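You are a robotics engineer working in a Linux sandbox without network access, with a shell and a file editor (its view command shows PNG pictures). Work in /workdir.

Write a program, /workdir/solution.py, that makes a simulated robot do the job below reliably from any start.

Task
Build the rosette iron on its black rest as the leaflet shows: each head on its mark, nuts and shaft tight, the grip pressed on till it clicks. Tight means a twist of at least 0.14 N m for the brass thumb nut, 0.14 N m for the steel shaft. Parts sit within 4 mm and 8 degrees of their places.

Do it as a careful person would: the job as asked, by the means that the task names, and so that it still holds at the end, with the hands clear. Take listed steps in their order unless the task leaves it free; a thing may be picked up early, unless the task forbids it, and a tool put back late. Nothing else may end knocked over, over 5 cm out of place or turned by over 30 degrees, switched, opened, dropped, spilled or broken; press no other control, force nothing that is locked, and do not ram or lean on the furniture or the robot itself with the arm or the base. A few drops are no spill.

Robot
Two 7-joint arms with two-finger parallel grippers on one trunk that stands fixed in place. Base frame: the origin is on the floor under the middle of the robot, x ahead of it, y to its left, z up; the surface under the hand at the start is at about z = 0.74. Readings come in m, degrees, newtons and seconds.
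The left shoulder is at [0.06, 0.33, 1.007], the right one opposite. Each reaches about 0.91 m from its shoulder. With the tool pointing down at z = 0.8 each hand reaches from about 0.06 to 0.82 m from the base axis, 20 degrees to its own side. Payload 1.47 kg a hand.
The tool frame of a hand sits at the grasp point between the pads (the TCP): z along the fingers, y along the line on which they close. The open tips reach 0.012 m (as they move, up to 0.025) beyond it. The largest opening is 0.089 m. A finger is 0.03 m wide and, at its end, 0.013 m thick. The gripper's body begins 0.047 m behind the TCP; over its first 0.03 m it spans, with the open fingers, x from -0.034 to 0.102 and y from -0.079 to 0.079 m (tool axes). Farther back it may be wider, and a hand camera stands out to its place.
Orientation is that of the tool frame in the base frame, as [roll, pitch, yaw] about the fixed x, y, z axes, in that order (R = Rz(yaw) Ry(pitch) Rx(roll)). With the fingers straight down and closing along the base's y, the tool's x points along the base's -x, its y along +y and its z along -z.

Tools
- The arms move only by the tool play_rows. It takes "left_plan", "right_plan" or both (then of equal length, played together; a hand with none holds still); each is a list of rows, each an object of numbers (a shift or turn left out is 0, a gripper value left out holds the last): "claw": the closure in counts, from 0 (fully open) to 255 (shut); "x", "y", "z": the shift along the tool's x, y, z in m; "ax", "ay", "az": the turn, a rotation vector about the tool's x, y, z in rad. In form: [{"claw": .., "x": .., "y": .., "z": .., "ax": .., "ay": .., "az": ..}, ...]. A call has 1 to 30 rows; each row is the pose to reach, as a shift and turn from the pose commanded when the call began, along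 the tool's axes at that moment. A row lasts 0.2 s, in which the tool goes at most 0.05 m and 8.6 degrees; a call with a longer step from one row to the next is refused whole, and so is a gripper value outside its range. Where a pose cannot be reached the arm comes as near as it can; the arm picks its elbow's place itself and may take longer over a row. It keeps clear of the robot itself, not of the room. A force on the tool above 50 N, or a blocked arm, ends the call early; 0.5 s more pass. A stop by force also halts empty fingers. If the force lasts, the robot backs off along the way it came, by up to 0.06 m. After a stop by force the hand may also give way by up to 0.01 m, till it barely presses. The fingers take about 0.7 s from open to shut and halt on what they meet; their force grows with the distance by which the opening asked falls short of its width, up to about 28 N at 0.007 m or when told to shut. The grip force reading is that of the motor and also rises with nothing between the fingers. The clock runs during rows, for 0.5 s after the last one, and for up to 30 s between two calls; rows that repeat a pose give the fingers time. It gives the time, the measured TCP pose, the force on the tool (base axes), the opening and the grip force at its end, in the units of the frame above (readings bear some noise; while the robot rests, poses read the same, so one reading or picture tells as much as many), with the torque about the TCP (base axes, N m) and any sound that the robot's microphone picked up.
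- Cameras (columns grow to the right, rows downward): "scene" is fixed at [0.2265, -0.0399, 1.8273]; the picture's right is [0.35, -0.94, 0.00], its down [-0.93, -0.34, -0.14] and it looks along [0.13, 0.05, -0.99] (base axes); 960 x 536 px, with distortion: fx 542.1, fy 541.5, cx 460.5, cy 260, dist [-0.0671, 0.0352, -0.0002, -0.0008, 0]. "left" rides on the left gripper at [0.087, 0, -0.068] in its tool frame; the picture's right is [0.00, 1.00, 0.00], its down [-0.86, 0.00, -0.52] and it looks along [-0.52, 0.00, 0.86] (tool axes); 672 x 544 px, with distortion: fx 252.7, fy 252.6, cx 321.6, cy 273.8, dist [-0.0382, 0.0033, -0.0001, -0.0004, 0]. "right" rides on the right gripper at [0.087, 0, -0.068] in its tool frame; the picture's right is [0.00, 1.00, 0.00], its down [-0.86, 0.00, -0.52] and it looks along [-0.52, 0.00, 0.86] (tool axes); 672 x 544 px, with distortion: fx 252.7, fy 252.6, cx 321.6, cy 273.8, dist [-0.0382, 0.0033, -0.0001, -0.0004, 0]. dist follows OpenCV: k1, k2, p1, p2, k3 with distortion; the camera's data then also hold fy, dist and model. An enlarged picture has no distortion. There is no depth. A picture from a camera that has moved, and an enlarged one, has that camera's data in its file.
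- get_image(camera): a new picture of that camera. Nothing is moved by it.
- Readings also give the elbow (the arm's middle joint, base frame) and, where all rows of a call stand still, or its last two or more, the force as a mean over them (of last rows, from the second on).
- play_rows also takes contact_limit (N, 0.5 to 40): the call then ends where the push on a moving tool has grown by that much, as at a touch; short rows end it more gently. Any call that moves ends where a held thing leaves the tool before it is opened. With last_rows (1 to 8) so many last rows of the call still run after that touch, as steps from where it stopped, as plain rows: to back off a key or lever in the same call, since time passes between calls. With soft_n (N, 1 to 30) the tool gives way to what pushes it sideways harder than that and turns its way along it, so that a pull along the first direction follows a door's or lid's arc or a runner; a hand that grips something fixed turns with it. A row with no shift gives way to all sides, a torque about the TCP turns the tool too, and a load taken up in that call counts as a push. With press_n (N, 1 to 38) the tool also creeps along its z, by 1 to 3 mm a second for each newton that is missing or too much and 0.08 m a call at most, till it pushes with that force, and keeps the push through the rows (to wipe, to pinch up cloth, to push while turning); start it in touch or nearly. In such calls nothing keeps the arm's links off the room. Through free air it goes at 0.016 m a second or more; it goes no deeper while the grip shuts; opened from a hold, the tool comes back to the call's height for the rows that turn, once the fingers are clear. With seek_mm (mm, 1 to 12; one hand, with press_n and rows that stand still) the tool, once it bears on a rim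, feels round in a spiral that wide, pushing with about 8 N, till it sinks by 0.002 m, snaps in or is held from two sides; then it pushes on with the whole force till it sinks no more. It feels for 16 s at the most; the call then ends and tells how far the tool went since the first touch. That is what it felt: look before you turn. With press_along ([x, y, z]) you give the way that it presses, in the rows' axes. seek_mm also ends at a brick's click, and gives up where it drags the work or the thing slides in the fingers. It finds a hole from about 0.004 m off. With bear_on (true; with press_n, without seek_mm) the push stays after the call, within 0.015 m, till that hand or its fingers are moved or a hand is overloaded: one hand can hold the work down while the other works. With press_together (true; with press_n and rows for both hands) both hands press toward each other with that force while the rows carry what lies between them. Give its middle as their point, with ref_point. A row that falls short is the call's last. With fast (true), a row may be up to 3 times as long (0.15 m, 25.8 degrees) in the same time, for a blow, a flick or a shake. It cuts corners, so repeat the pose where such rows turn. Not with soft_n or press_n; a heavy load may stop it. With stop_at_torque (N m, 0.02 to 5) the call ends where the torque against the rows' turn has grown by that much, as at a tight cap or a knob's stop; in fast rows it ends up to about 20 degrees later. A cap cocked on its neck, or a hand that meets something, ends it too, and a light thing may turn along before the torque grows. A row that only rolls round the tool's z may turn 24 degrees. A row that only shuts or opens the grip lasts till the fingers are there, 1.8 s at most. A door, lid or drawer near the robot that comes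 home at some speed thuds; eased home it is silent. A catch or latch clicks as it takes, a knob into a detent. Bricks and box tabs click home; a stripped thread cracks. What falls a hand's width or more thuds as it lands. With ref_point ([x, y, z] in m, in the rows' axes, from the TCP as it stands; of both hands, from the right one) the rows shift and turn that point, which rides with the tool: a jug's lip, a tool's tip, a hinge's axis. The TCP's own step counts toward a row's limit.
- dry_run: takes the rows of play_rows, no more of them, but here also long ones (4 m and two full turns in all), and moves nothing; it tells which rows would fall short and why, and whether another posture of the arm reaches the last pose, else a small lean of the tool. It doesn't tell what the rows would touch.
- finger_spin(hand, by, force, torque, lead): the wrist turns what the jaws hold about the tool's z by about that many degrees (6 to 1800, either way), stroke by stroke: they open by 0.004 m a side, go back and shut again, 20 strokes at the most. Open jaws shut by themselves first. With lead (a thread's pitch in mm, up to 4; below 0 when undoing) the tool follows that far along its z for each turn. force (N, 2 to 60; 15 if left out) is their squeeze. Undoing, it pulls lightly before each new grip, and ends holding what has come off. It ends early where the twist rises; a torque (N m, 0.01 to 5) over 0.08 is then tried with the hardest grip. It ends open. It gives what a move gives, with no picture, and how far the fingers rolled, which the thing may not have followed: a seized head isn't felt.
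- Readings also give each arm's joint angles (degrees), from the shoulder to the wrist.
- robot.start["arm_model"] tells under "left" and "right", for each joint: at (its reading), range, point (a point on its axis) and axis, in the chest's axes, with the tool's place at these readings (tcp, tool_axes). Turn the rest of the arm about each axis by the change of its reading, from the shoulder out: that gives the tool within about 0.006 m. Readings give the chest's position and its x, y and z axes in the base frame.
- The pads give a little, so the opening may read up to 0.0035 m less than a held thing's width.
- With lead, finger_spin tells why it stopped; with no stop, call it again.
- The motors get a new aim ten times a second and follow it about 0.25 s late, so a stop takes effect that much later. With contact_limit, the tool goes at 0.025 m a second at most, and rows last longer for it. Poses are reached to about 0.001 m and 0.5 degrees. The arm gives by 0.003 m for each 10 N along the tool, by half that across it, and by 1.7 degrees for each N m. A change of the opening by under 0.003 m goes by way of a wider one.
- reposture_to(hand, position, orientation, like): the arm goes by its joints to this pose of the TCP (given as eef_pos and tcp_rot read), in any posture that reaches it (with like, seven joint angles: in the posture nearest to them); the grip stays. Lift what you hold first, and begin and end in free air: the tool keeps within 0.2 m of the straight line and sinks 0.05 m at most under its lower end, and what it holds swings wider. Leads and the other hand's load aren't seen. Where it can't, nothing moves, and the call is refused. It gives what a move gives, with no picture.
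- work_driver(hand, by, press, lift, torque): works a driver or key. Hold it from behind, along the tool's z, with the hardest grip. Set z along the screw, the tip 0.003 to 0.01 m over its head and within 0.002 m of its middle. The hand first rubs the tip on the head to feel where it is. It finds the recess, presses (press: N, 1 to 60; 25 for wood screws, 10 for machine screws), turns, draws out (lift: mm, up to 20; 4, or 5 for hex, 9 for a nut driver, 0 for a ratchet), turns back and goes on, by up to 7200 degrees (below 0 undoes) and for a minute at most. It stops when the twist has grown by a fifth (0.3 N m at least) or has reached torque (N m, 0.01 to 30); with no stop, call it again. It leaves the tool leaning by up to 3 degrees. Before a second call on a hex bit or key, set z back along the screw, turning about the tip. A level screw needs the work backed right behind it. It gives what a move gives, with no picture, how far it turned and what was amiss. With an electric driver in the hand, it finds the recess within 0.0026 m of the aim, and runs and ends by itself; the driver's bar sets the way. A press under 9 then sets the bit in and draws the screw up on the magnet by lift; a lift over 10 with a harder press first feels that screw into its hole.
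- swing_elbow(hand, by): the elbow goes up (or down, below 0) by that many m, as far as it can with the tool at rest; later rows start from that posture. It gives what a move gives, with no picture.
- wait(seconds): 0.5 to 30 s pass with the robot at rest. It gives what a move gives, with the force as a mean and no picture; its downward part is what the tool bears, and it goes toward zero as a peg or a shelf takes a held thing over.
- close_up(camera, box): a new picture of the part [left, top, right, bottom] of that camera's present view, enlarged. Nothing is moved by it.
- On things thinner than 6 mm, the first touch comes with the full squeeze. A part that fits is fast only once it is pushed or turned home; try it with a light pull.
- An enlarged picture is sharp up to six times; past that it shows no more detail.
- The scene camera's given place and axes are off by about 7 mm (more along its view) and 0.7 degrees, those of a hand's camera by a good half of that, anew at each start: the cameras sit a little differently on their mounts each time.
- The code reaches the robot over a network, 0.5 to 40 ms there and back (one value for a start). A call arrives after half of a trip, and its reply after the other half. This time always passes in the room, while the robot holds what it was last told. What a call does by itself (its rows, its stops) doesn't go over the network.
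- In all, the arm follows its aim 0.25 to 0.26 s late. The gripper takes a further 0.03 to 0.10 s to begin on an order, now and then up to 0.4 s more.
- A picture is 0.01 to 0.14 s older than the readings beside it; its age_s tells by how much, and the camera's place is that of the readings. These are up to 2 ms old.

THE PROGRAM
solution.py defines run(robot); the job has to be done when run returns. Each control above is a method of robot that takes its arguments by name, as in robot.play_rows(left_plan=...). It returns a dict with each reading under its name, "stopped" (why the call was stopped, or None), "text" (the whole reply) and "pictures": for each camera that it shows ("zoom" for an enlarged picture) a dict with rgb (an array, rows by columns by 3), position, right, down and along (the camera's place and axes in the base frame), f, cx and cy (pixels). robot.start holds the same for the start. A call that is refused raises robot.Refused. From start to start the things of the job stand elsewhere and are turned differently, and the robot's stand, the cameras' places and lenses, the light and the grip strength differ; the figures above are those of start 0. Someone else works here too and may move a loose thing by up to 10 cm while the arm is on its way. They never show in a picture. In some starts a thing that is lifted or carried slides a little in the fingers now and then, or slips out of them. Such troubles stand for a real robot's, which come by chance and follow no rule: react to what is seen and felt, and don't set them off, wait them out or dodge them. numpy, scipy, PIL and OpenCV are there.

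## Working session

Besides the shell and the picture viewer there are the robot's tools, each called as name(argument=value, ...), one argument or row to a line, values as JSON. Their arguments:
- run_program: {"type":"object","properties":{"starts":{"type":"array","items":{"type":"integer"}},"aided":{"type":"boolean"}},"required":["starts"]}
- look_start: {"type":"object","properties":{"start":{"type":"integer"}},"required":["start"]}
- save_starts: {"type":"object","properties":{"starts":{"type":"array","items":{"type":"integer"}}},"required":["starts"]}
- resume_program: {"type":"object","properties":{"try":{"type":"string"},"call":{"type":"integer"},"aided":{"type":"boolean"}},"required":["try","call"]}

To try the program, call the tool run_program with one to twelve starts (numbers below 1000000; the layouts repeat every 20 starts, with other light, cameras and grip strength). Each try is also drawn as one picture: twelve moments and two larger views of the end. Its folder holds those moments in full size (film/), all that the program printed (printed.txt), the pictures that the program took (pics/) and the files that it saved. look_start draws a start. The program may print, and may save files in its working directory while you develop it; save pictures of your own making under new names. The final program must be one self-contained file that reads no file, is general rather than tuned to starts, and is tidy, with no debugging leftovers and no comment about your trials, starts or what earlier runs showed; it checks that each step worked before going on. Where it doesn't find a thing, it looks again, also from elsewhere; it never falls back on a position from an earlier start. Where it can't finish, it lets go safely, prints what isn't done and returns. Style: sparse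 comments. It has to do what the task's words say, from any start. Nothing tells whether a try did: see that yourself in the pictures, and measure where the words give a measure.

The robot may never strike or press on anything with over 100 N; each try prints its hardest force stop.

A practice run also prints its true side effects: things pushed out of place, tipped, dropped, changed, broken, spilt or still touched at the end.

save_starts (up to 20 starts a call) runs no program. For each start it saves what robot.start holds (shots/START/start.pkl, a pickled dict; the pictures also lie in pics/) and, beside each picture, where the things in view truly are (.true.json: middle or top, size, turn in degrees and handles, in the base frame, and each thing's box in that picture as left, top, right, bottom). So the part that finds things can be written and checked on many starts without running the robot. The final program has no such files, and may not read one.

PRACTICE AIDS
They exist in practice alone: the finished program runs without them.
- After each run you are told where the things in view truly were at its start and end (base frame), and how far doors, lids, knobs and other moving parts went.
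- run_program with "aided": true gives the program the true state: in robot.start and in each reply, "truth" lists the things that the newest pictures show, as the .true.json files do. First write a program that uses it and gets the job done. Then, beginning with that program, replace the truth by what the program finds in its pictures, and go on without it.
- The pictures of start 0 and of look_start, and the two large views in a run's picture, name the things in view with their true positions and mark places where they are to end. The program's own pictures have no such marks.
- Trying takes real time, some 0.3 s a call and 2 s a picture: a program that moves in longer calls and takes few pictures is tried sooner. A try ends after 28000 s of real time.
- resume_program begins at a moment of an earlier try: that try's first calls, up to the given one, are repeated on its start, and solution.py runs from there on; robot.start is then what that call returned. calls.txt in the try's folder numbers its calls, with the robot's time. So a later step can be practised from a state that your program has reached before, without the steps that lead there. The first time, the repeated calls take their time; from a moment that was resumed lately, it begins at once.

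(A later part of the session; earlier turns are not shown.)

View /workdir/v/m.png

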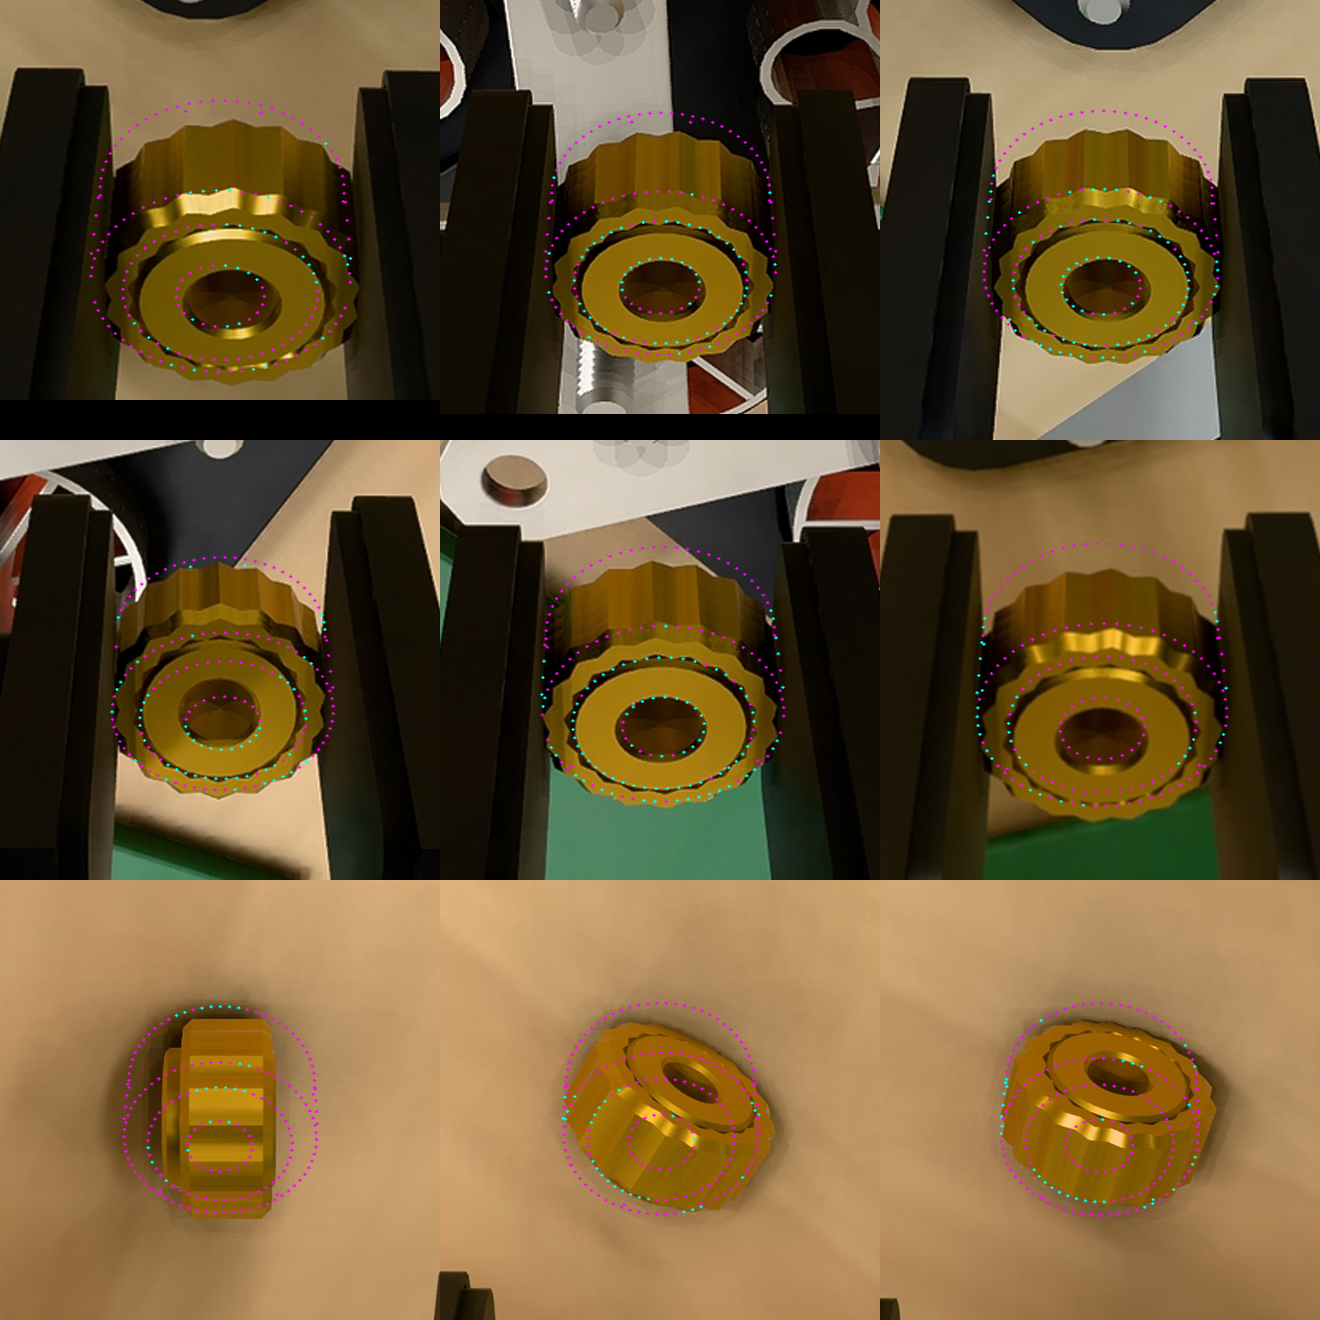

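```bash
cd /workdir; ls; ls src tools exp; wc -l src/*.py; cat tools/build.sh; cat src/a_shapes.py src/b_vision.py
```

```text
cal10.pkl
cal2.pkl
exp
pics
runs
shots
solution.py
src
start0
tools
v
exp:
base.py
e1.py
e2.py
e3.py
e4.py
e5.py
e6.py
e7.py
e8.py
x1.py

src:
a_shapes.py
b_vision.py
c_find.py
d_arm.py
e_bench.py
f_cell.py
g_hands.py
h_job.py
z_dev.py

tools:
build.sh
cal0.py
dv.py
ld.py
lm.py
lv.py
meas.py
mont.py
ortho0.py
sub.py
t_cal.py
t_det.py
tr.sh
  213 src/a_shapes.py
  160 src/b_vision.py
  215 src/c_find.py
  174 src/d_arm.py
  125 src/e_bench.py
  135 src/f_cell.py
  191 src/g_hands.py
  142 src/h_job.py
   65 src/z_dev.py
 1420 total
#!/bin/bash
# usage: build.sh [final | extra files]
cd /workdir
if [ "$1" = final ]; then cat src/[a-y]_*.py > solution.py; else cat src/[a-y]_*.py src/z_dev.py "$@" > solution.py; fi
python3 -c "
import runpy; runpy.run_path('/workdir/solution.py')" && wc -l solution.py
"""Builds the rosette iron on its rest: heads, cross, thumb nuts, shaft, guard and grip."""
from collections import namedtuple
from functools import cached_property
from itertools import product

import cv2
import numpy as np
from scipy.optimize import least_squares
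from scipy.spatial.transform import Rotation

MM = 0.001
DEG = np.pi / 180
UP = np.array([0.0, 0.0, 1.0])
BENCH = 0.740
HEADS = ('flower', 'wheel', 'star', 'heart')


class Trouble(Exception):
    """A step did not work."""


def turn(vector):
    return Rotation.from_rotvec(vector).as_matrix()


def turn_of(matrix):
    return Rotation.from_matrix(matrix).as_rotvec()


def unit(v):
    return v / np.maximum(np.linalg.norm(v, axis=-1, keepdims=True), 1e-12)


def wrap(angle, period=360):
    return (angle + period / 2) % period - period / 2


def polar(r, angle):
    return np.stack([r * np.cos(angle), r * np.sin(angle)], -1)


def distances(a, b):
    return np.linalg.norm(np.asarray(a)[:, None, :2] - np.asarray(b)[None, :, :2], axis=2)


class Pose:
    def __init__(self, p, R=None):
        self.p = np.array(p, float)
        self.R = np.eye(3) if R is None else R

    def __mul__(self, other):
        return Pose(self.p + self.R @ other.p, self.R @ other.R)

    def inverse(self):
        return Pose(-self.R.T @ self.p, self.R.T)

    def out(self, points):
        return np.asarray(points) @ self.R.T + self.p

    def into(self, points):
        return (np.asarray(points) - self.p) @ self.R

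    def raised(self, dz):
        return Pose(self.p + dz * UP, self.R)

    def spun(self, degrees):
        return Pose(self.p, self.R @ turn(UP * degrees * DEG))

    @property
    def yaw(self):
        return np.arctan2(self.R[1, 0], self.R[0, 0]) / DEG

    @property
    def tilt(self):
        return np.arccos(np.clip(self.R[2, 2], -1, 1)) / DEG


def upright(p, yaw=0.0):
    return Pose(p).spun(yaw)


def pointing_down(p, yaw, lean=0.0):
    """A tool pose; a lean above 0 swings the fingers toward the camera's side."""
    return Pose(p, turn(UP * yaw * DEG) @ np.diag([1.0, -1, -1]) @ turn([0, lean * DEG, 0]))


# ---------------------------------------------------------------- the parts, in mm

def circle(r, centre=(0, 0)):
    return polar(r, np.linspace(0, 2 * np.pi, 73)) + centre


def head_outline(kind):
    """Centre line of the rim, and the outer ends of the spokes."""
    a = np.linspace(0, 2 * np.pi, 361)
    if kind == 'flower':
        return polar(15.4 + 13.5 * np.abs(np.cos(3 * a)) ** 0.5, a), polar(17, np.arange(30, 360, 60) * DEG)
    if kind == 'wheel':
        return circle(28.95), polar(28, np.arange(0, 360, 45) * DEG)
    if kind == 'star':
        corners = polar(np.resize([28.95, 14.5], 11), np.arange(11) * 36 * DEG)
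        return corners, corners[1::2]
    length = 13 * np.cos(a) - 5 * np.cos(2 * a) - 2 * np.cos(3 * a) - np.cos(4 * a)
    return np.c_[1.67 * length - 1.1, 27.85 * np.sin(a) ** 3], np.array([[-6, 21], [-6, -21]])


def resample(line, step):
    line = np.asarray(line, float)
    run = np.r_[0, np.cumsum(np.linalg.norm(np.diff(line, axis=0), axis=1))]
    marks = np.linspace(0, run[-1], max(2, int(round(run[-1] / step)) + 1))
    ends = np.stack([np.interp(marks, run, column) for column in line.T], -1)
    return (ends[1:] + ends[:-1]) / 2, unit(np.diff(ends, axis=0))


class Shape:
    """A turned body (z, r) with sharp edges on level faces."""

    def __init__(self, profile, period=None, reach=None, sides=(0, 0)):
        self.profile = np.array(profile, float) * MM
        self.height = self.profile[-1, 0]
        self.reach = self.profile[:, 1].max() if reach is None else reach * MM
        self.period = period
        self.edges = np.zeros((0, 7))
        spots, slopes = resample(self.profile, 2 * MM)
        keep = (slopes[:, 0] > 0.5) & (spots[:, 0] > sides[0] * MM) & (spots[:, 0] < sides[1] * MM)
        self.sides = np.c_[spots[keep], slopes[keep, 1] / slopes[keep, 0]]

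    def edge(self, line, z, grey=True, offset=0.0, step=1.5):
        """An edge whose face lies to the left of the line; grey faces are bare steel."""
        spots, along = resample(line, step)
        spots = spots + offset * np.c_[along[:, 1], -along[:, 0]]
        n = len(spots)
        rows = np.c_[spots * MM, np.full(n, z * MM), along, np.zeros(n), np.full(n, grey)]
        self.edges = np.vstack([self.edges, rows])
        return self

    @cached_property
    def cloud(self):
        spots = np.vstack([resample(np.vstack([self.profile, [self.height, 0]]), 3 * MM)[0], self.profile])
        rings = [np.c_[circle(r)[::2], np.full(37, z)] for z, r in spots]
        return np.vstack(rings + [self.edges[:, :3]])

    def inside(self, points):
        r = np.interp(points[..., 2], *self.profile.T, left=0, right=0)
        return np.hypot(points[..., 0], points[..., 1]) < r - 0.25 * MM

    def contour(self, eye):
        """Visible edge points from eye, the normals of their sight planes, and their greyness."""
        points, along, grey = self.edges[:, :3], self.edges[:, 3:6], self.edges[:, 6]
        normals = unit(np.cross(along, eye - points))
        grey = grey * (eye[2] > points[:, 2])
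        z, r, slope = self.sides.T
        cosine = (r + slope * (eye[2] - z)) / max(np.hypot(eye[0], eye[1]), 1e-6)
        ok = np.abs(cosine) < 0.98
        for sign in (-1, 1):
            angle = np.arctan2(eye[1], eye[0]) + sign * np.arccos(cosine[ok])
            points = np.vstack([points, np.c_[polar(r[ok], angle), z[ok]]])
            normals = np.vstack([normals, unit(np.c_[polar(1, angle), -slope[ok]])])
            grey = np.r_[grey, np.zeros(ok.sum())]
        steps = np.r_[1, 2, 3:70:3][:, None] * MM
        seen = ~self.inside(points[:, None] + steps * unit(eye - points)[:, None]).any(1)
        return points[seen], normals[seen], grey[seen]


def head_shape(kind):
    period = {'flower': 60, 'wheel': 45, 'star': 72, 'heart': 360}[kind]
    shape = Shape([(0, 6), (45.9, 6), (46, 3), (64.5, 3), (66, 1.8)], period, 30, (24, 46))
    rim, spokes = head_outline(kind)
    for line in [rim] + [np.array([7 * unit(end), end - unit(end)]) for end in spokes]:
        shape.edge(line, 14, offset=0.9, step=2).edge(line[::-1], 14, offset=0.9, step=2)
    return shape.edge(circle(5.9), 46, step=1).edge(circle(1.9), 66, grey=False, step=0.6)


def cross_shape():
    shape = Shape([(0, 10), (17.9, 10), (18, 4), (28.5, 4), (30, 3)], 90, 67)
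    end = polar(10.3, np.linspace(-90, 90, 7) * DEG) + [56.57, 0]
    for angle in (45, 135, 225, 315):
        R = turn(UP * angle * DEG)[:2, :2]
        shape.edge(np.vstack([[12, -10.3], end, [12, 10.3]]) @ R.T, 4, step=2.5)
        shape.edge(circle(4.25, [56.57, 0])[::-1] @ R.T, 4, step=1.2)
    return shape.edge(circle(9.8), 18, grey=False)


def turned_shapes():
    nut = Shape([(0, 7.4), (0.7, 10.45), (10.7, 10.45), (11.4, 9.9), (12, 7.4)], sides=(1, 11))
    for r, z in ((10.45, 0.8), (7.7, 0.1), (3.5, 0), (10.3, 10.9), (7.7, 11.8), (3.5, 12)):
        nut.edge(circle(r), z, grey=False, step=1)
    shaft = Shape([(0, 11.5), (14, 11.5), (14.1, 8.5), (15, 8.5), (15.1, 6.5), (55.5, 6.5), (55.6, 3.8), (99, 3.8),
                   (102, 2.3)], sides=(1, 99))
    shaft.edge(circle(11.5), 13.8, step=1).edge(circle(6.5), 55.5, step=0.8).edge(circle(2.3), 102, step=0.6)
    rod = Shape([(0, 0), (66, 0), (66.1, 3.8), (99, 3.8), (102, 2.3)], sides=(68, 99))
    rod.edge(circle(2.3), 102, step=0.5).edge(circle(3.8), 99, grey=False, step=0.8)
    guard = Shape([(0, 28), (8, 28), (10, 26)], sides=(0, 8))
    for r, z in ((28, 0), (28, 8), (26, 10)):
        guard.edge(circle(r), z, grey=False, step=2)
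    guard.edge(circle(4.45), 10, grey=False, step=0.6)
    grip = Shape([(0, 10.4), (11.5, 10.4), (11.6, 9.5), (30, 11.7), (45, 13), (64.5, 13.5), (76, 11.5), (84, 5.5)],
                 sides=(1, 84))
    for r, z in ((10.4, 0), (10.2, 11.5), (11.5, 76)):
        grip.edge(circle(r), z, grey=False, step=1.2)
    return {'nut': nut, 'shaft': shaft, 'rod': rod, 'guard': guard, 'grip': grip}


def marks_shape():
    shape = Shape([(0, 0), (0.1, 0)], 360, 113)
    for kind, seat in SEATS.items():
        shape.edge(0.85 * head_outline(kind)[0] + seat.p[:2] / MM, 0, grey=False)
    return shape


SEATS = {kind: Pose([x * MM, y * MM, 0]) for kind, (x, y) in zip(HEADS, ((40, 40), (40, -40), (-40, 40), (-40, -40)))}
MARKS = marks_shape()
SHAPES = {kind: head_shape(kind) for kind in HEADS} | {'cross': cross_shape()} | turned_shapes()


# ---------------------------------------------------------------- pictures

def finger_tip(gap):
    """How far the finger tips reach beyond the TCP at this opening."""
    return 0.0245 - 0.0125 * (gap / 0.089) ** 2


def inside_hand(points, gap, margin=0.0):
    """Which points, in the tool's axes, lie in the fingers, their links or the gripper's body."""
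    x, y, z = np.abs(points[..., 0]) - margin, np.abs(points[..., 1]), points[..., 2] - margin
    back = finger_tip(gap) - z
    outer = gap / 2 + margin + np.where(back < 0.014, 0.009, 0.016) + 1.2 * np.maximum(back - 0.036, 0)
    finger = (back > 0) & (x < 0.016 + 0.006 * (back > 0.036)) & (y > gap / 2 - margin) & (y < outer)
    return finger | ((z < -0.046) & (x < 0.04) & (y < 0.09))


class View:
    def __init__(self, picture, mount=np.zeros(6), gain=1.0, tool=None, gap=0.089):
        self.picture, self.tool, self.gap = picture, tool, gap
        self.f, self.centre = picture['f'], np.array([picture['cx'], picture['cy']])
        self.size = np.array(picture['rgb'].shape[1::-1])
        self.gain = gain
        self.cache = {}
        self.remount(mount)

    def remount(self, mount):
        self.eye = camera_pose(self.picture) * Pose(mount[:3], turn(mount[3:]))

    @property
    def rgb(self):
        return self.picture['rgb'] * np.float32(self.gain)

    def project(self, points):
        local = self.eye.into(points)
        return local[..., :2] / np.maximum(local[..., 2:], 1e-3) * self.f + self.centre

    def on_plane(self, pixels, z):
        pixels = np.asarray(pixels, float)
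        rays = np.concatenate([(pixels - self.centre) / self.f, np.ones(pixels.shape[:-1] + (1,))], -1) @ self.eye.R.T
        return self.eye.p + rays * ((z - self.eye.p[2]) / np.minimum(rays[..., 2:], -0.05))

    def sees(self, points):
        pixels = self.project(points)
        seen = ((pixels > 3) & (pixels < self.size - 4)).all(-1)
        if self.tool is not None:
            local, eye = self.tool.into(points), self.tool.into(self.eye.p)
            for x in (0.016, 0.008, 0.0, -0.008, -0.016, 0.021, 0.039):
                share = ((x - eye[0]) / np.minimum(local[..., 0] - eye[0], -1e-6))[..., None]
                seen &= (share[..., 0] > 1) | ~inside_hand(eye + share * (local - eye), self.gap, 0.3 * MM)
        return seen

    def sample(self, image, points):
        pixels = self.project(points).astype(np.float32)
        return cv2.remap(image, pixels[..., 0], pixels[..., 1], cv2.INTER_LINEAR)

    def edge_field(self):
        if 'edges' not in self.cache:
            self.cache['edges'] = edge_field(self.rgb, max(0.8, self.f / 1000))
        return self.cache['edges']


def camera_pose(picture):
    u, _, v = np.linalg.svd(np.c_[picture['right'], picture['down'], picture['along']])
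    return Pose(picture['position'], u @ v)


def greyness(rgb):
    return rgb[..., 2] - 0.55 * np.maximum(rgb[..., 0], rgb[..., 1])


def edge_field(rgb, blur):
    """Per pixel: strength and doubled direction of the colour edge, and the way toward bare steel."""
    rgb = cv2.GaussianBlur(rgb, (0, 0), blur)
    gx, gy = (cv2.Sobel(rgb, cv2.CV_32F, k, 1 - k, scale=blur / 8) for k in (1, 0))
    xx, yy, xy = (cv2.transform(a * b, np.ones((1, 3))) for a, b in ((gx, gx), (gy, gy), (gx, gy)))
    power = xx + yy
    crest = power / (cv2.dilate(power, np.ones((3, 3)), iterations=int(round(blur + 0.3))) + 1e-3)
    scale = crest / (power + 30)
    grey = greyness(rgb)
    return np.dstack([(xx - yy) * scale, 2 * xy * scale] + [cv2.Sobel(grey, cv2.CV_32F, k, 1 - k) for k in (1, 0)])


def edge_profiles(view, shape, pose, offsets):
    """How edge-like the picture is at each offset across each visible edge point of the shape."""
    points, normals, grey = shape.contour(pose.into(view.eye.p))
    points, normals = pose.out(points), normals @ pose.R.T
    seen = view.sees(points)
    points, normals, grey = points[seen], normals[seen], grey[seen, None]
    if not len(points):
        return points, normals, np.zeros((0, len(offsets)))
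    field = view.sample(view.edge_field(), points[:, None] + offsets[:, None] * normals[:, None])
    nx, ny = unit(normals @ view.eye.R[:, :2]).T[..., None]
    support = np.maximum(field[..., 0] * (nx * nx - ny * ny) + field[..., 1] * 2 * nx * ny, 0) ** 2
    wrong_way = field[..., 2] * nx + field[..., 3] * ny > 0
    return points, normals, support * (1 - 0.85 * grey * wrong_way)


def match(view, shape, pose):
    """The share of the shape's edges that the picture shows."""
    pixel = np.linalg.norm(pose.p - view.eye.p) / view.f
    support = edge_profiles(view, shape, pose, np.linspace(-1, 1, 5) * max(0.3 * MM, 0.6 * pixel))[2]
    return support.max(1).sum() / max(len(support), 40)


def fit(views, shape, guess, spread, axes=np.eye(3), start=None, blurs=(1.6, 1.0, 0.6, 0.35, 0.22)):
    """Pulls the shape onto the edges; spread is the doubt about guess, in mm and degrees along axes."""
    frame = np.kron(np.eye(2), axes)
    prior = frame @ np.diag((np.array(spread) * np.repeat([MM, DEG], 3)) ** -2.0) @ frame.T
    pose = start or guess
    for blur in np.array(blurs) * MM:
        offsets = np.linspace(-3.5, 3.5, 29) * blur
        points, normals, support = map(np.vstack, zip(*(edge_profiles(v, shape, pose, offsets) for v in views)))
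        slopes = np.c_[normals, np.cross(points - pose.p, normals)]
        drift = np.r_[pose.p - guess.p, turn_of(pose.R @ guess.R.T)]
        step = np.zeros(6)
        for _ in range(8):
            pull = support * np.exp(-0.5 * ((offsets - (slopes @ step)[:, None]) / blur) ** 2)
            total = pull.sum(1)
            weighted = slopes.T * (total / (total + 0.5) / (2 * blur) ** 2)
            target = pull @ offsets / np.maximum(total, 1e-9)
            step = np.linalg.solve(weighted @ slopes + prior, weighted @ target - prior @ drift)
        pose = Pose(pose.p + step[:3], turn(step[3:]) @ pose.R)
    return pose, min(match(v, shape, pose) for v in views)


def best_fit(views, shape, starts, spread, axes=np.eye(3), guess=None, keep=3):
    rough = [fit(views, shape, guess or s, spread, axes, s, (1.2, 0.7, 0.45)) + (s,) for s in starts]
    rough.sort(key=lambda r: -r[1])
    fine = [fit(views, shape, guess or s, spread, axes, pose, (0.5, 0.35, 0.22, 0.22)) for pose, _, s in rough[:keep]]
    return max(fine, key=lambda r: r[1])


def lattice(axes, *reaches, step=MM):
    """Shifts along the columns of axes, each up to its reach in mm."""
    ticks = [np.arange(-round(r * MM / step), round(r * MM / step) + 1) * step for r in reaches]
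    return np.stack(np.meshgrid(*ticks), -1).reshape(-1, 3) @ axes.T


def scan(views, shape, poses, shifts, count=3):
    """The few shifted poses whose edges are best seen."""
    scores = np.zeros((len(poses), len(shifts)))
    for view in views:
        sigma = 0.5 * MM * view.f / np.linalg.norm(poses[0].p - view.eye.p)
        field = cv2.GaussianBlur(view.edge_field()[..., :2], (0, 0), sigma)
        for row, pose in zip(scores, poses):
            points, normals, _ = shape.contour(pose.into(view.eye.p))
            points, normals = pose.out(points), normals @ pose.R.T
            seen = view.sees(points)
            if seen.any():
                nx, ny = unit(normals[seen] @ view.eye.R[:, :2]).T
                found = view.sample(field, shifts[:, None] + points[seen])
                row += (found[..., 0] @ (nx * nx - ny * ny) + found[..., 1] @ (2 * nx * ny)) / max(seen.sum(), 40)
    picked = []
    for _ in range(count):
        i, j = np.unravel_index(scores.argmax(), scores.shape)
        picked.append(Pose(poses[i].p + shifts[j], poses[i].R))
        scores[i, np.linalg.norm(shifts - shifts[j], axis=1) < 2.2 * MM] = -9
    return picked
```

```bash
cd /workdir; cat src/c_find.py src/d_arm.py
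```

```text
# ---------------------------------------------------------------- finding things

class Grid:
    """A level raster over the bench; rows run along y, columns along x."""

    def __init__(self, low, high, step):
        self.low, self.step = np.array(low[:2], float), step
        self.shape = tuple(np.maximum(np.ceil((np.array(high[:2]) - self.low) / step), 1).astype(int)[::-1])

    def points(self, z):
        rows, columns = np.indices(self.shape)
        return np.dstack([self.place(np.dstack([columns, rows])), np.full(self.shape, z)])

    def place(self, cells):
        return self.low + np.asarray(cells) * self.step

    def cell(self, places):
        return (np.asarray(places)[..., :2] - self.low) / self.step

    def read(self, image, places):
        cells = np.clip(np.round(self.cell(places)).astype(int), 0, np.array(self.shape[::-1]) - 1)
        return image[cells[..., 1], cells[..., 0]]

    def draw(self, view, z):
        """The view as seen from straight above at height z, and where it is valid."""
        points = self.points(z)
        seen = cv2.resize(view.sees(points[1::3, 1::3]).astype(np.uint8), self.shape[::-1])
        return view.sample(view.rgb, points), cv2.erode(seen, np.ones((5, 5))) > 0


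def footprint(view, low, high, step):
    corners = view.on_plane(np.array([[0, 0], [0, 1], [1, 0], [1, 1]]) * view.size, BENCH)[:, :2]
    low, high = np.maximum(corners.min(0), low), np.minimum(corners.max(0), high)
    return Grid(low, np.maximum(high, low + 0.15), step)


def disc(size):
    return cv2.getStructuringElement(cv2.MORPH_ELLIPSE, (int(size) | 1,) * 2)


def tidy(mask, opening, closing):
    mask = cv2.morphologyEx(mask.astype(np.uint8), cv2.MORPH_OPEN, disc(opening))
    return cv2.morphologyEx(mask, cv2.MORPH_CLOSE, disc(closing))


def blobs(mask, grid):
    """(centre, area in mm², outline) of each patch."""
    found = []
    for line in cv2.findContours(mask, cv2.RETR_EXTERNAL, cv2.CHAIN_APPROX_NONE)[0]:
        m = cv2.moments(line)
        if m['m00'] > 4:
            centre = grid.place([m['m10'] / m['m00'], m['m01'] / m['m00']])
            found.append((centre, m['m00'] * (grid.step / MM) ** 2, grid.place(line[:, 0])))
    return found


def wood_balance(rgb):
    """Channel gains that give the bench its usual tone."""
    r, g, b = rgb[::3, ::3].reshape(-1, 3).T + 1.0
    wood = (r > 60) & (r < 250) & (g < 0.96 * r) & (g > 0.68 * r) & (b < 0.83 * g) & (b > 0.48 * g)
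    if wood.mean() < 0.03:
        return np.ones(3)
    return np.array([1, 0.82 / np.median(g[wood] / r[wood]), 0.56 / np.median(b[wood] / r[wood])])


def colours(rgb):
    hue, sat, val = cv2.split(cv2.cvtColor(cv2.GaussianBlur(rgb, (0, 0), 0.7), cv2.COLOR_RGB2HSV))
    wood = (hue > 30) & (hue < 41) & (sat > 0.22) & (sat < 0.68) & (val > 45)
    if wood.mean() > 0.05:
        hue = hue + 35.5 - np.median(hue[wood])
    hue = wrap(hue)
    return {
        'wood': wood,
        'green': (hue > 105) & (hue < 175) & (sat > 0.12) & (val > 25),
        'blue': (hue < -120) & (hue > -165) & (sat > 0.3) & (val > 35),
        'white': (sat < np.where((hue > 105) & (hue < 175), 0.1, 0.21)) & (val > 75),
        'red': (np.abs(hue - 5) < 14) & (sat > 0.5) & (val > 60),
        'brass': (hue > 39.3) & (hue < 62) & (val > 55) & ((sat > 0.72) | ((hue > 40.5) & (sat > 0.3) & (val > 190))),
        'orange': (hue > 8) & (val > 55) & (((hue < 33.3) & (sat > 0.68)) | ((hue < 28) & (sat > 0.2) & (val > 170))),
    }


def find_rest(view):
    """The rest's pose, from four red marks on the corners of a square, or None."""
    z = BENCH + 8.7 * MM
    grid = footprint(view, [0.1, -0.6], [0.9, 0.6], 1.5 * MM)
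    rgb, seen = grid.draw(view, z)
    marks = np.array([c for c, area, _ in blobs(tidy(colours(rgb)['red'] & seen, 1, 5), grid) if 450 < area < 2400])
    for a in marks:
        for b in marks:
            middle, half = (a + b) / 2, (a - b) / 2
            others = middle + np.outer([1, -1], [-half[1], half[0]])
            if abs(np.hypot(*half) - 56.6 * MM) < 4 * MM and distances(marks, others).min(0).max() < 7 * MM:
                yaw = np.arctan2(half[1], half[0]) / DEG + 45
                starts = [upright([*middle, z], yaw + quarter) for quarter in (0, 90, 180, 270)]
                pose, score = best_fit([view], MARKS, starts, (5, 5, 8, 1, 1, 2), keep=1)
                return upright([*view.on_plane(view.project(pose.p), z)], pose.yaw) if score > 0.45 else None
    return None


def calibrate(views):
    """The camera's true seat on the hand and the rest's pose, from views of the marks at several turns."""
    corners = np.array([seat.p for seat in SEATS.values()])
    sightings = []
    for view in views:
        rest = find_rest(view)
        if rest is not None:
            pose = fit([view], MARKS, rest, (9, 9, 9, 2, 2, 3))[0]
            sightings.append((view, view.project(pose.out(corners)), rest))
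    if len(sightings) < 4:
        raise Trouble('the marks were not seen well enough to set the camera')

    def errors(x):
        found, places = [], upright(x[6:9], x[9]).out(corners)
        for view, pixels, _ in sightings:
            view.remount(x[:6])
            found.append((view.on_plane(pixels, x[8]) - places)[:, :2].ravel() / (0.1 * MM))
        return np.concatenate(found + [x[:3] / (8 * MM), x[3:6] / DEG, [(x[8] - rest.p[2]) / (0.5 * MM)]])

    rest = sightings[0][2]
    x = least_squares(errors, np.r_[np.zeros(6), rest.p, rest.yaw], x_scale=[MM] * 9 + [1]).x
    x = least_squares(errors, x, x_scale=[MM] * 9 + [1], loss='soft_l1', f_scale=2).x
    return x[:6], upright(x[6:9], x[9]), np.sqrt(np.mean(errors(x)[:-7] ** 2)) * 0.1 * MM


class Search:
    """Looks for loose parts in one view, within a box on the bench."""

    # colour, (height, radius) of the discs that show it, least share
    DISCS = {'nut': ('brass', [(8, 10)], 0.22), 'guard': ('orange', [(9, 26)], 0.6),
             'grip': ('orange', [(20, 9), (42, 12), (66, 13), (78, 9)], 0.6),
             'shaft': ('glint', [(17, 12), (59, 7), (105, 4)], 0.12)}

    def __init__(self, view, low, high):
        self.view, self.grid = view, footprint(view, low, high, 2 * MM)
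        self.tones = {name: mask.astype(np.float32) for name, mask in colours(view.rgb).items()}
        width = max(5, 9 * MM * view.f / (view.eye.p[2] - BENCH))
        glint = cv2.morphologyEx(greyness(view.rgb), cv2.MORPH_TOPHAT, np.ones((int(width),) * 2))
        self.tones['glint'] = np.clip(glint / 25 - 0.4, 0, 1)
        self.seen = view.sees(self.grid.points(BENCH + 4 * MM))
        self.ground = self.tone('wood', 0) + self.tone('green', 0) > 0.5
        self.paper = np.zeros(self.grid.shape, np.uint8)
        white = tidy(tidy(self.tone('white', 0) > 0.5, 1, 3), 19, 31)
        for line in cv2.findContours(white, cv2.RETR_EXTERNAL, cv2.CHAIN_APPROX_SIMPLE)[0]:
            cv2.fillConvexPoly(self.paper, cv2.convexHull(line), 1)
        self.open = self.seen & (cv2.dilate(self.paper, disc(7)) == 0)
        self.spectra = {}

    def tone(self, name, z):
        return self.view.sample(self.tones[name], self.grid.points(BENCH + 4 * MM + z))

    def peaks(self, score, least, radius, count):
        rows, columns = np.nonzero((score >= cv2.dilate(score, disc(9))) & (score > least) & self.open)
        found = []
        for k in np.argsort(-score[rows, columns]):
            place = self.grid.place([columns[k], rows[k]])
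            ring = circle(radius + 10 * MM, place)
            seen = self.grid.read(self.seen, ring)
            if seen.mean() > 0.4 and self.grid.read(self.ground, ring)[seen].mean() > 0.25:
                if all(np.hypot(*(place - other)) > 12 * MM for other, _ in found):
                    found.append((place, (rows[k], columns[k])))
            if len(found) == count:
                break
        return found

    def spectrum(self, z):
        if z not in self.spectra:
            fine = Grid(self.grid.low, self.grid.place(self.grid.shape[::-1]), MM)
            rgb, seen = fine.draw(self.view, BENCH + 5 * MM + z)
            field = cv2.GaussianBlur(edge_field(rgb, 0.7)[..., :2] * seen[..., None], (0, 0), 1.1)[::2, ::2]
            size = [cv2.getOptimalDFTSize(n + 34) for n in self.grid.shape]
            self.spectra[z] = cv2.dft(np.pad(field, [(0, a - b) for a, b in zip(size + [2], field.shape)]))
        return self.spectra[z]

    def by_outline(self, kind, count):
        shape = SHAPES[kind]
        edges = shape.edges[shape.edges[:, 2] == shape.edges[0, 2]]
        spectrum = self.spectrum(edges[0, 2])
        yaws = np.arange(0, shape.period, 3 if kind == 'cross' else 6)
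        maps = []
        for yaw in yaws:
            spots = upright([0, 0, 0], yaw).out(edges[:, :3])[:, :2] / self.grid.step
            doubled = -polar(1, 2 * (np.arctan2(edges[:, 4], edges[:, 3]) + yaw * DEG)) / len(edges)
            pattern = np.zeros_like(spectrum)
            for corner in np.ndindex(2, 2):
                cells = np.floor(spots).astype(int) + corner
                np.add.at(pattern, (cells[:, 1], cells[:, 0]), doubled * (1 - np.abs(spots - cells)).prod(1)[:, None])
            likeness = cv2.idft(cv2.mulSpectrums(spectrum, cv2.dft(pattern), 0, conjB=True), flags=cv2.DFT_SCALE)
            maps.append(likeness[:self.grid.shape[0], :self.grid.shape[1], 0])
        which = np.argmax(maps, 0)
        return [upright([*place, BENCH + 5 * MM], yaws[which[cell]])
                for place, cell in self.peaks(np.max(maps, 0), 0.12, shape.reach, count)]

    def by_colour(self, kind, count):
        tone, discs, least = self.DISCS[kind]
        shares = []
        for z, r in discs:
            layer = self.tone(tone, z * MM)
            shares.append(cv2.filter2D(layer, -1, disc(r) / disc(r).sum()))
        share = np.maximum(np.prod(shares, 0), 0) ** (1 / len(discs))
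        return [upright([*place, BENCH + 4 * MM]) for place, _ in self.peaks(share, least, SHAPES[kind].reach, count)]

    def belief(self, kind, pose):
        """Above 1 where such a part is taken to lie."""
        belief = match(self.view, SHAPES[kind], pose) / PARTS[kind].least
        if kind == 'nut':
            spots = pose.out([0, 0, 0.006]) + lattice(np.eye(3), 6, 6, 0, step=2 * MM)
            brass = self.view.sample(self.tones['brass'], spots[None]).mean()
            return min(max(belief, brass / 0.27), brass / 0.1)
        return belief

    def guesses(self, kind, count=2):
        return self.by_colour(kind, count) if kind in self.DISCS else self.by_outline(kind, count)


# ---------------------------------------------------------------- the arms

def split_turn(R):
    """A tool's orientation as its yaw and its lean away from straight down (a level rotation vector)."""
    axis = np.cross(-UP, R[:, 2])
    lean = unit(axis) * np.arctan2(np.linalg.norm(axis), -R[2, 2])
    return Pose([0, 0, 0], turn(-lean) @ R).yaw, lean


def join_turn(yaw, lean):
    return turn(lean) @ pointing_down(UP, yaw).R


def claw_for(gap):
    return int(np.clip(round((1 - gap / 0.0888) * 255), 0, 255))


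class Arm:
    def __init__(self, robot, hand):
        self.robot, self.hand, self.side = robot, hand, 1 if hand == 'left' else -1
        self.reply = robot.start
        self.model = robot.start['arm_model'][hand]
        self.chest = Pose(robot.start['chest position'], np.array(robot.start['chest axes']).T)
        self.shoulder = self.chest.out(self.model['point'][0])
        self.lens = robot.start['pictures'][hand]
        self.camera = self.pose.inverse() * camera_pose(self.lens)
        self.mount, self.gain = np.zeros(6), wood_balance(self.lens['rgb'])
        self.aim, self.samples = self.pose, 1
        self.load = self.rest = self.home = None

    def reading(self, name):
        return self.reply[f'{self.hand}_{name}']

    @property
    def pose(self):
        return Pose(self.reading('eef_pos'), Rotation.from_euler('xyz', self.reading('tcp_rot'), degrees=True).as_matrix())

    @property
    def gap(self):
        return self.reading('finger_gap')

    def bearing(self, p):
        return np.arctan2(p[1] - self.shoulder[1], p[0] - self.shoulder[0]) / DEG

    def twist(self, pose):
        """How far the wrist is wound from its middle at this pose."""
        return wrap(split_turn(pose.R)[0] - self.bearing(pose.p))

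    def forward(self, angles):
        pose, axes, points = self.chest, [], []
        for axis, point, at, angle in zip(self.model['axis'], self.model['point'], self.model['at'], angles):
            axes.append(pose.R @ axis)
            points.append(pose.out(point))
            R = turn(unit(np.array(axis)) * (angle - at) * DEG)
            pose = pose * Pose(point - R @ point, R)
        return pose * Pose(self.model['tcp'], np.array(self.model['tool_axes']).T), np.array(axes), np.array(points)

    def posture(self, goal):
        """Joint angles that reach goal with the elbow upright, or None."""
        angles = np.array([-self.side * self.bearing(goal.p), 15, 0, 100, 0, 65, self.side * self.twist(goal)])
        for _ in range(30):
            pose, axes, points = self.forward(angles)
            error = np.r_[goal.p - pose.p, 0.2 * turn_of(goal.R @ pose.R.T)]
            if np.linalg.norm(error) < MM:
                low, high = np.array(self.model['range']).T
                return angles if (angles > low + 4).all() and (angles < high - 4).all() and angles[3] > 27 else None
            slopes = np.c_[np.cross(axes, pose.p - points), 0.2 * axes].T * [1, 1, 0, 1, 1, 1, 1]
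            angles += np.clip(slopes.T @ np.linalg.solve(slopes @ slopes.T + 1e-4 * np.eye(6), error) / DEG, -20, 20)
        return None

    def spare_reach(self, tool):
        """How much farther the arm could stretch at this pose."""
        along = tool.R[:, 2]
        outward = unit(np.cross(np.cross(tool.p - self.shoulder, UP), along))
        return 0.642 - np.linalg.norm(tool.p - 0.247 * along - 0.076 * outward - self.shoulder)

    def call(self, name, **arguments):
        self.reply = getattr(self.robot, name)(**arguments)
        return self.reply['stopped']

    def play(self, rows, **options):
        return self.call('play_rows', **{f'{self.hand}_plan': rows}, **options)

    def take_aim_from_readings(self):
        self.aim, self.samples = self.pose, 1

    def row(self, pose):
        step = self.aim.inverse() * pose
        return dict(zip(('x', 'y', 'z', 'ax', 'ay', 'az'), np.r_[step.p, turn_of(step.R)].tolist()))

    def between(self, a, b, step):
        """Poses from a to b, turning the way that the wrist can."""
        (_, lean_a), (_, lean_b) = split_turn(a.R), split_turn(b.R)
        yaw_a, yaw_b = (self.bearing(pose.p) + self.twist(pose) for pose in (a, b))
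        swing = np.hypot(yaw_b - yaw_a, np.linalg.norm(lean_b - lean_a) / DEG)
        count = int(np.ceil(max(np.linalg.norm(b.p - a.p) / step, swing / 8.2, 1e-6)))
        return [Pose(a.p + s * (b.p - a.p), join_turn(yaw_a + s * (yaw_b - yaw_a), lean_a + s * (lean_b - lean_a)))
                for s in np.arange(1, count + 1) / count]

    def move(self, *goals, step=0.04, gap=None, settle=2):
        """Through free air, by way of the goals."""
        poses = []
        for a, b in zip((self.aim,) + goals, goals):
            poses += self.between(a, b, step)
        poses += poses[-1:] * settle
        for part in np.array_split(poses, -(-len(poses) // 21)):
            rows = [self.row(pose) for pose in part]
            if gap is not None:
                rows[0]['claw'] = claw_for(gap)
            stopped = self.play(rows)
            self.aim = part[-1]
            if stopped or np.linalg.norm(self.pose.p - self.aim.p) > 8 * MM:
                self.take_aim_from_readings()
                raise Trouble(f'the {self.hand} arm did not get through: {stopped or "it fell short"}')
        if settle:
            self.samples = min(self.samples + 1, 8)
            off = self.aim.inverse() * self.pose
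            self.aim = self.aim * Pose(off.p / self.samples, turn(turn_of(off.R) / self.samples))

    def reposture(self, goal):
        angles = self.posture(goal)
        if angles is None:
            raise Trouble(f'the {self.hand} arm cannot reach {goal.p.round(2)}')
        stopped = self.call('reposture_to', hand=self.hand, position=goal.p.tolist(), like=angles.tolist(),
                            orientation=Rotation.from_matrix(goal.R).as_euler('xyz', degrees=True).tolist())
        self.aim, self.samples = goal, 8
        if stopped:
            self.take_aim_from_readings()
            raise Trouble(f'the {self.hand} arm was stopped: {stopped}')

    def straighten_elbow(self):
        angles = self.posture(self.aim)
        if angles is not None and np.abs(angles - self.reading('joint angles')).max() > 28:
            self.reposture(self.aim)
            self.move(self.aim, settle=1)

    def touch(self, goal, limit, step):
        """Straight toward goal till something is felt; tells whether it was."""
        start = self.aim
        poses = self.between(start, goal, step)
        for part in np.array_split(poses, -(-len(poses) // 30)):
            stopped = self.play([self.row(pose) for pose in part], contact_limit=limit)
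            self.aim = part[-1]
            if stopped:
                way = unit(goal.p - start.p)
                self.aim = Pose(start.p + way * ((self.pose.p - start.p) @ way), self.aim.R)
                if np.linalg.norm(self.aim.p - self.pose.p) > 2 * MM:
                    self.take_aim_from_readings()
                return True
        return False

    def press(self, force, rows=3, **options):
        stopped = self.play([{}] * rows, press_n=force, **options)
        self.take_aim_from_readings()
        return stopped

    def grip(self, gap=0.0):
        self.play([{'claw': claw_for(gap)}])

    def look(self, points):
        """An enlarged picture that takes in these points."""
        local = (self.pose * self.camera).into(points)
        ray = local[:, :2] / np.maximum(local[:, 2:], 0.02)
        square = np.minimum((ray ** 2).sum(1, keepdims=True), 3)
        ray = ray * (1 + self.lens['dist'][0] * square + self.lens['dist'][1] * square ** 2)
        size = np.array(self.lens['rgb'].shape[1::-1])
        pixels = np.clip(ray * self.lens['f'] + [self.lens['cx'], self.lens['cy']], 0, size)
        half = size / 2 * np.clip(((np.ptp(pixels, axis=0) + 16) / size).max(), 1 / 6, 1)
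        middle = np.clip((pixels.min(0) + pixels.max(0)) / 2, half, size - half)
        box = np.round(np.r_[middle - half, middle + half]).astype(int).tolist()
        picture = self.robot.close_up(camera=self.hand, box=box)['pictures']['zoom']
        return View(picture, self.mount, self.gain, camera_pose(picture) * self.camera.inverse(), self.gap)
```

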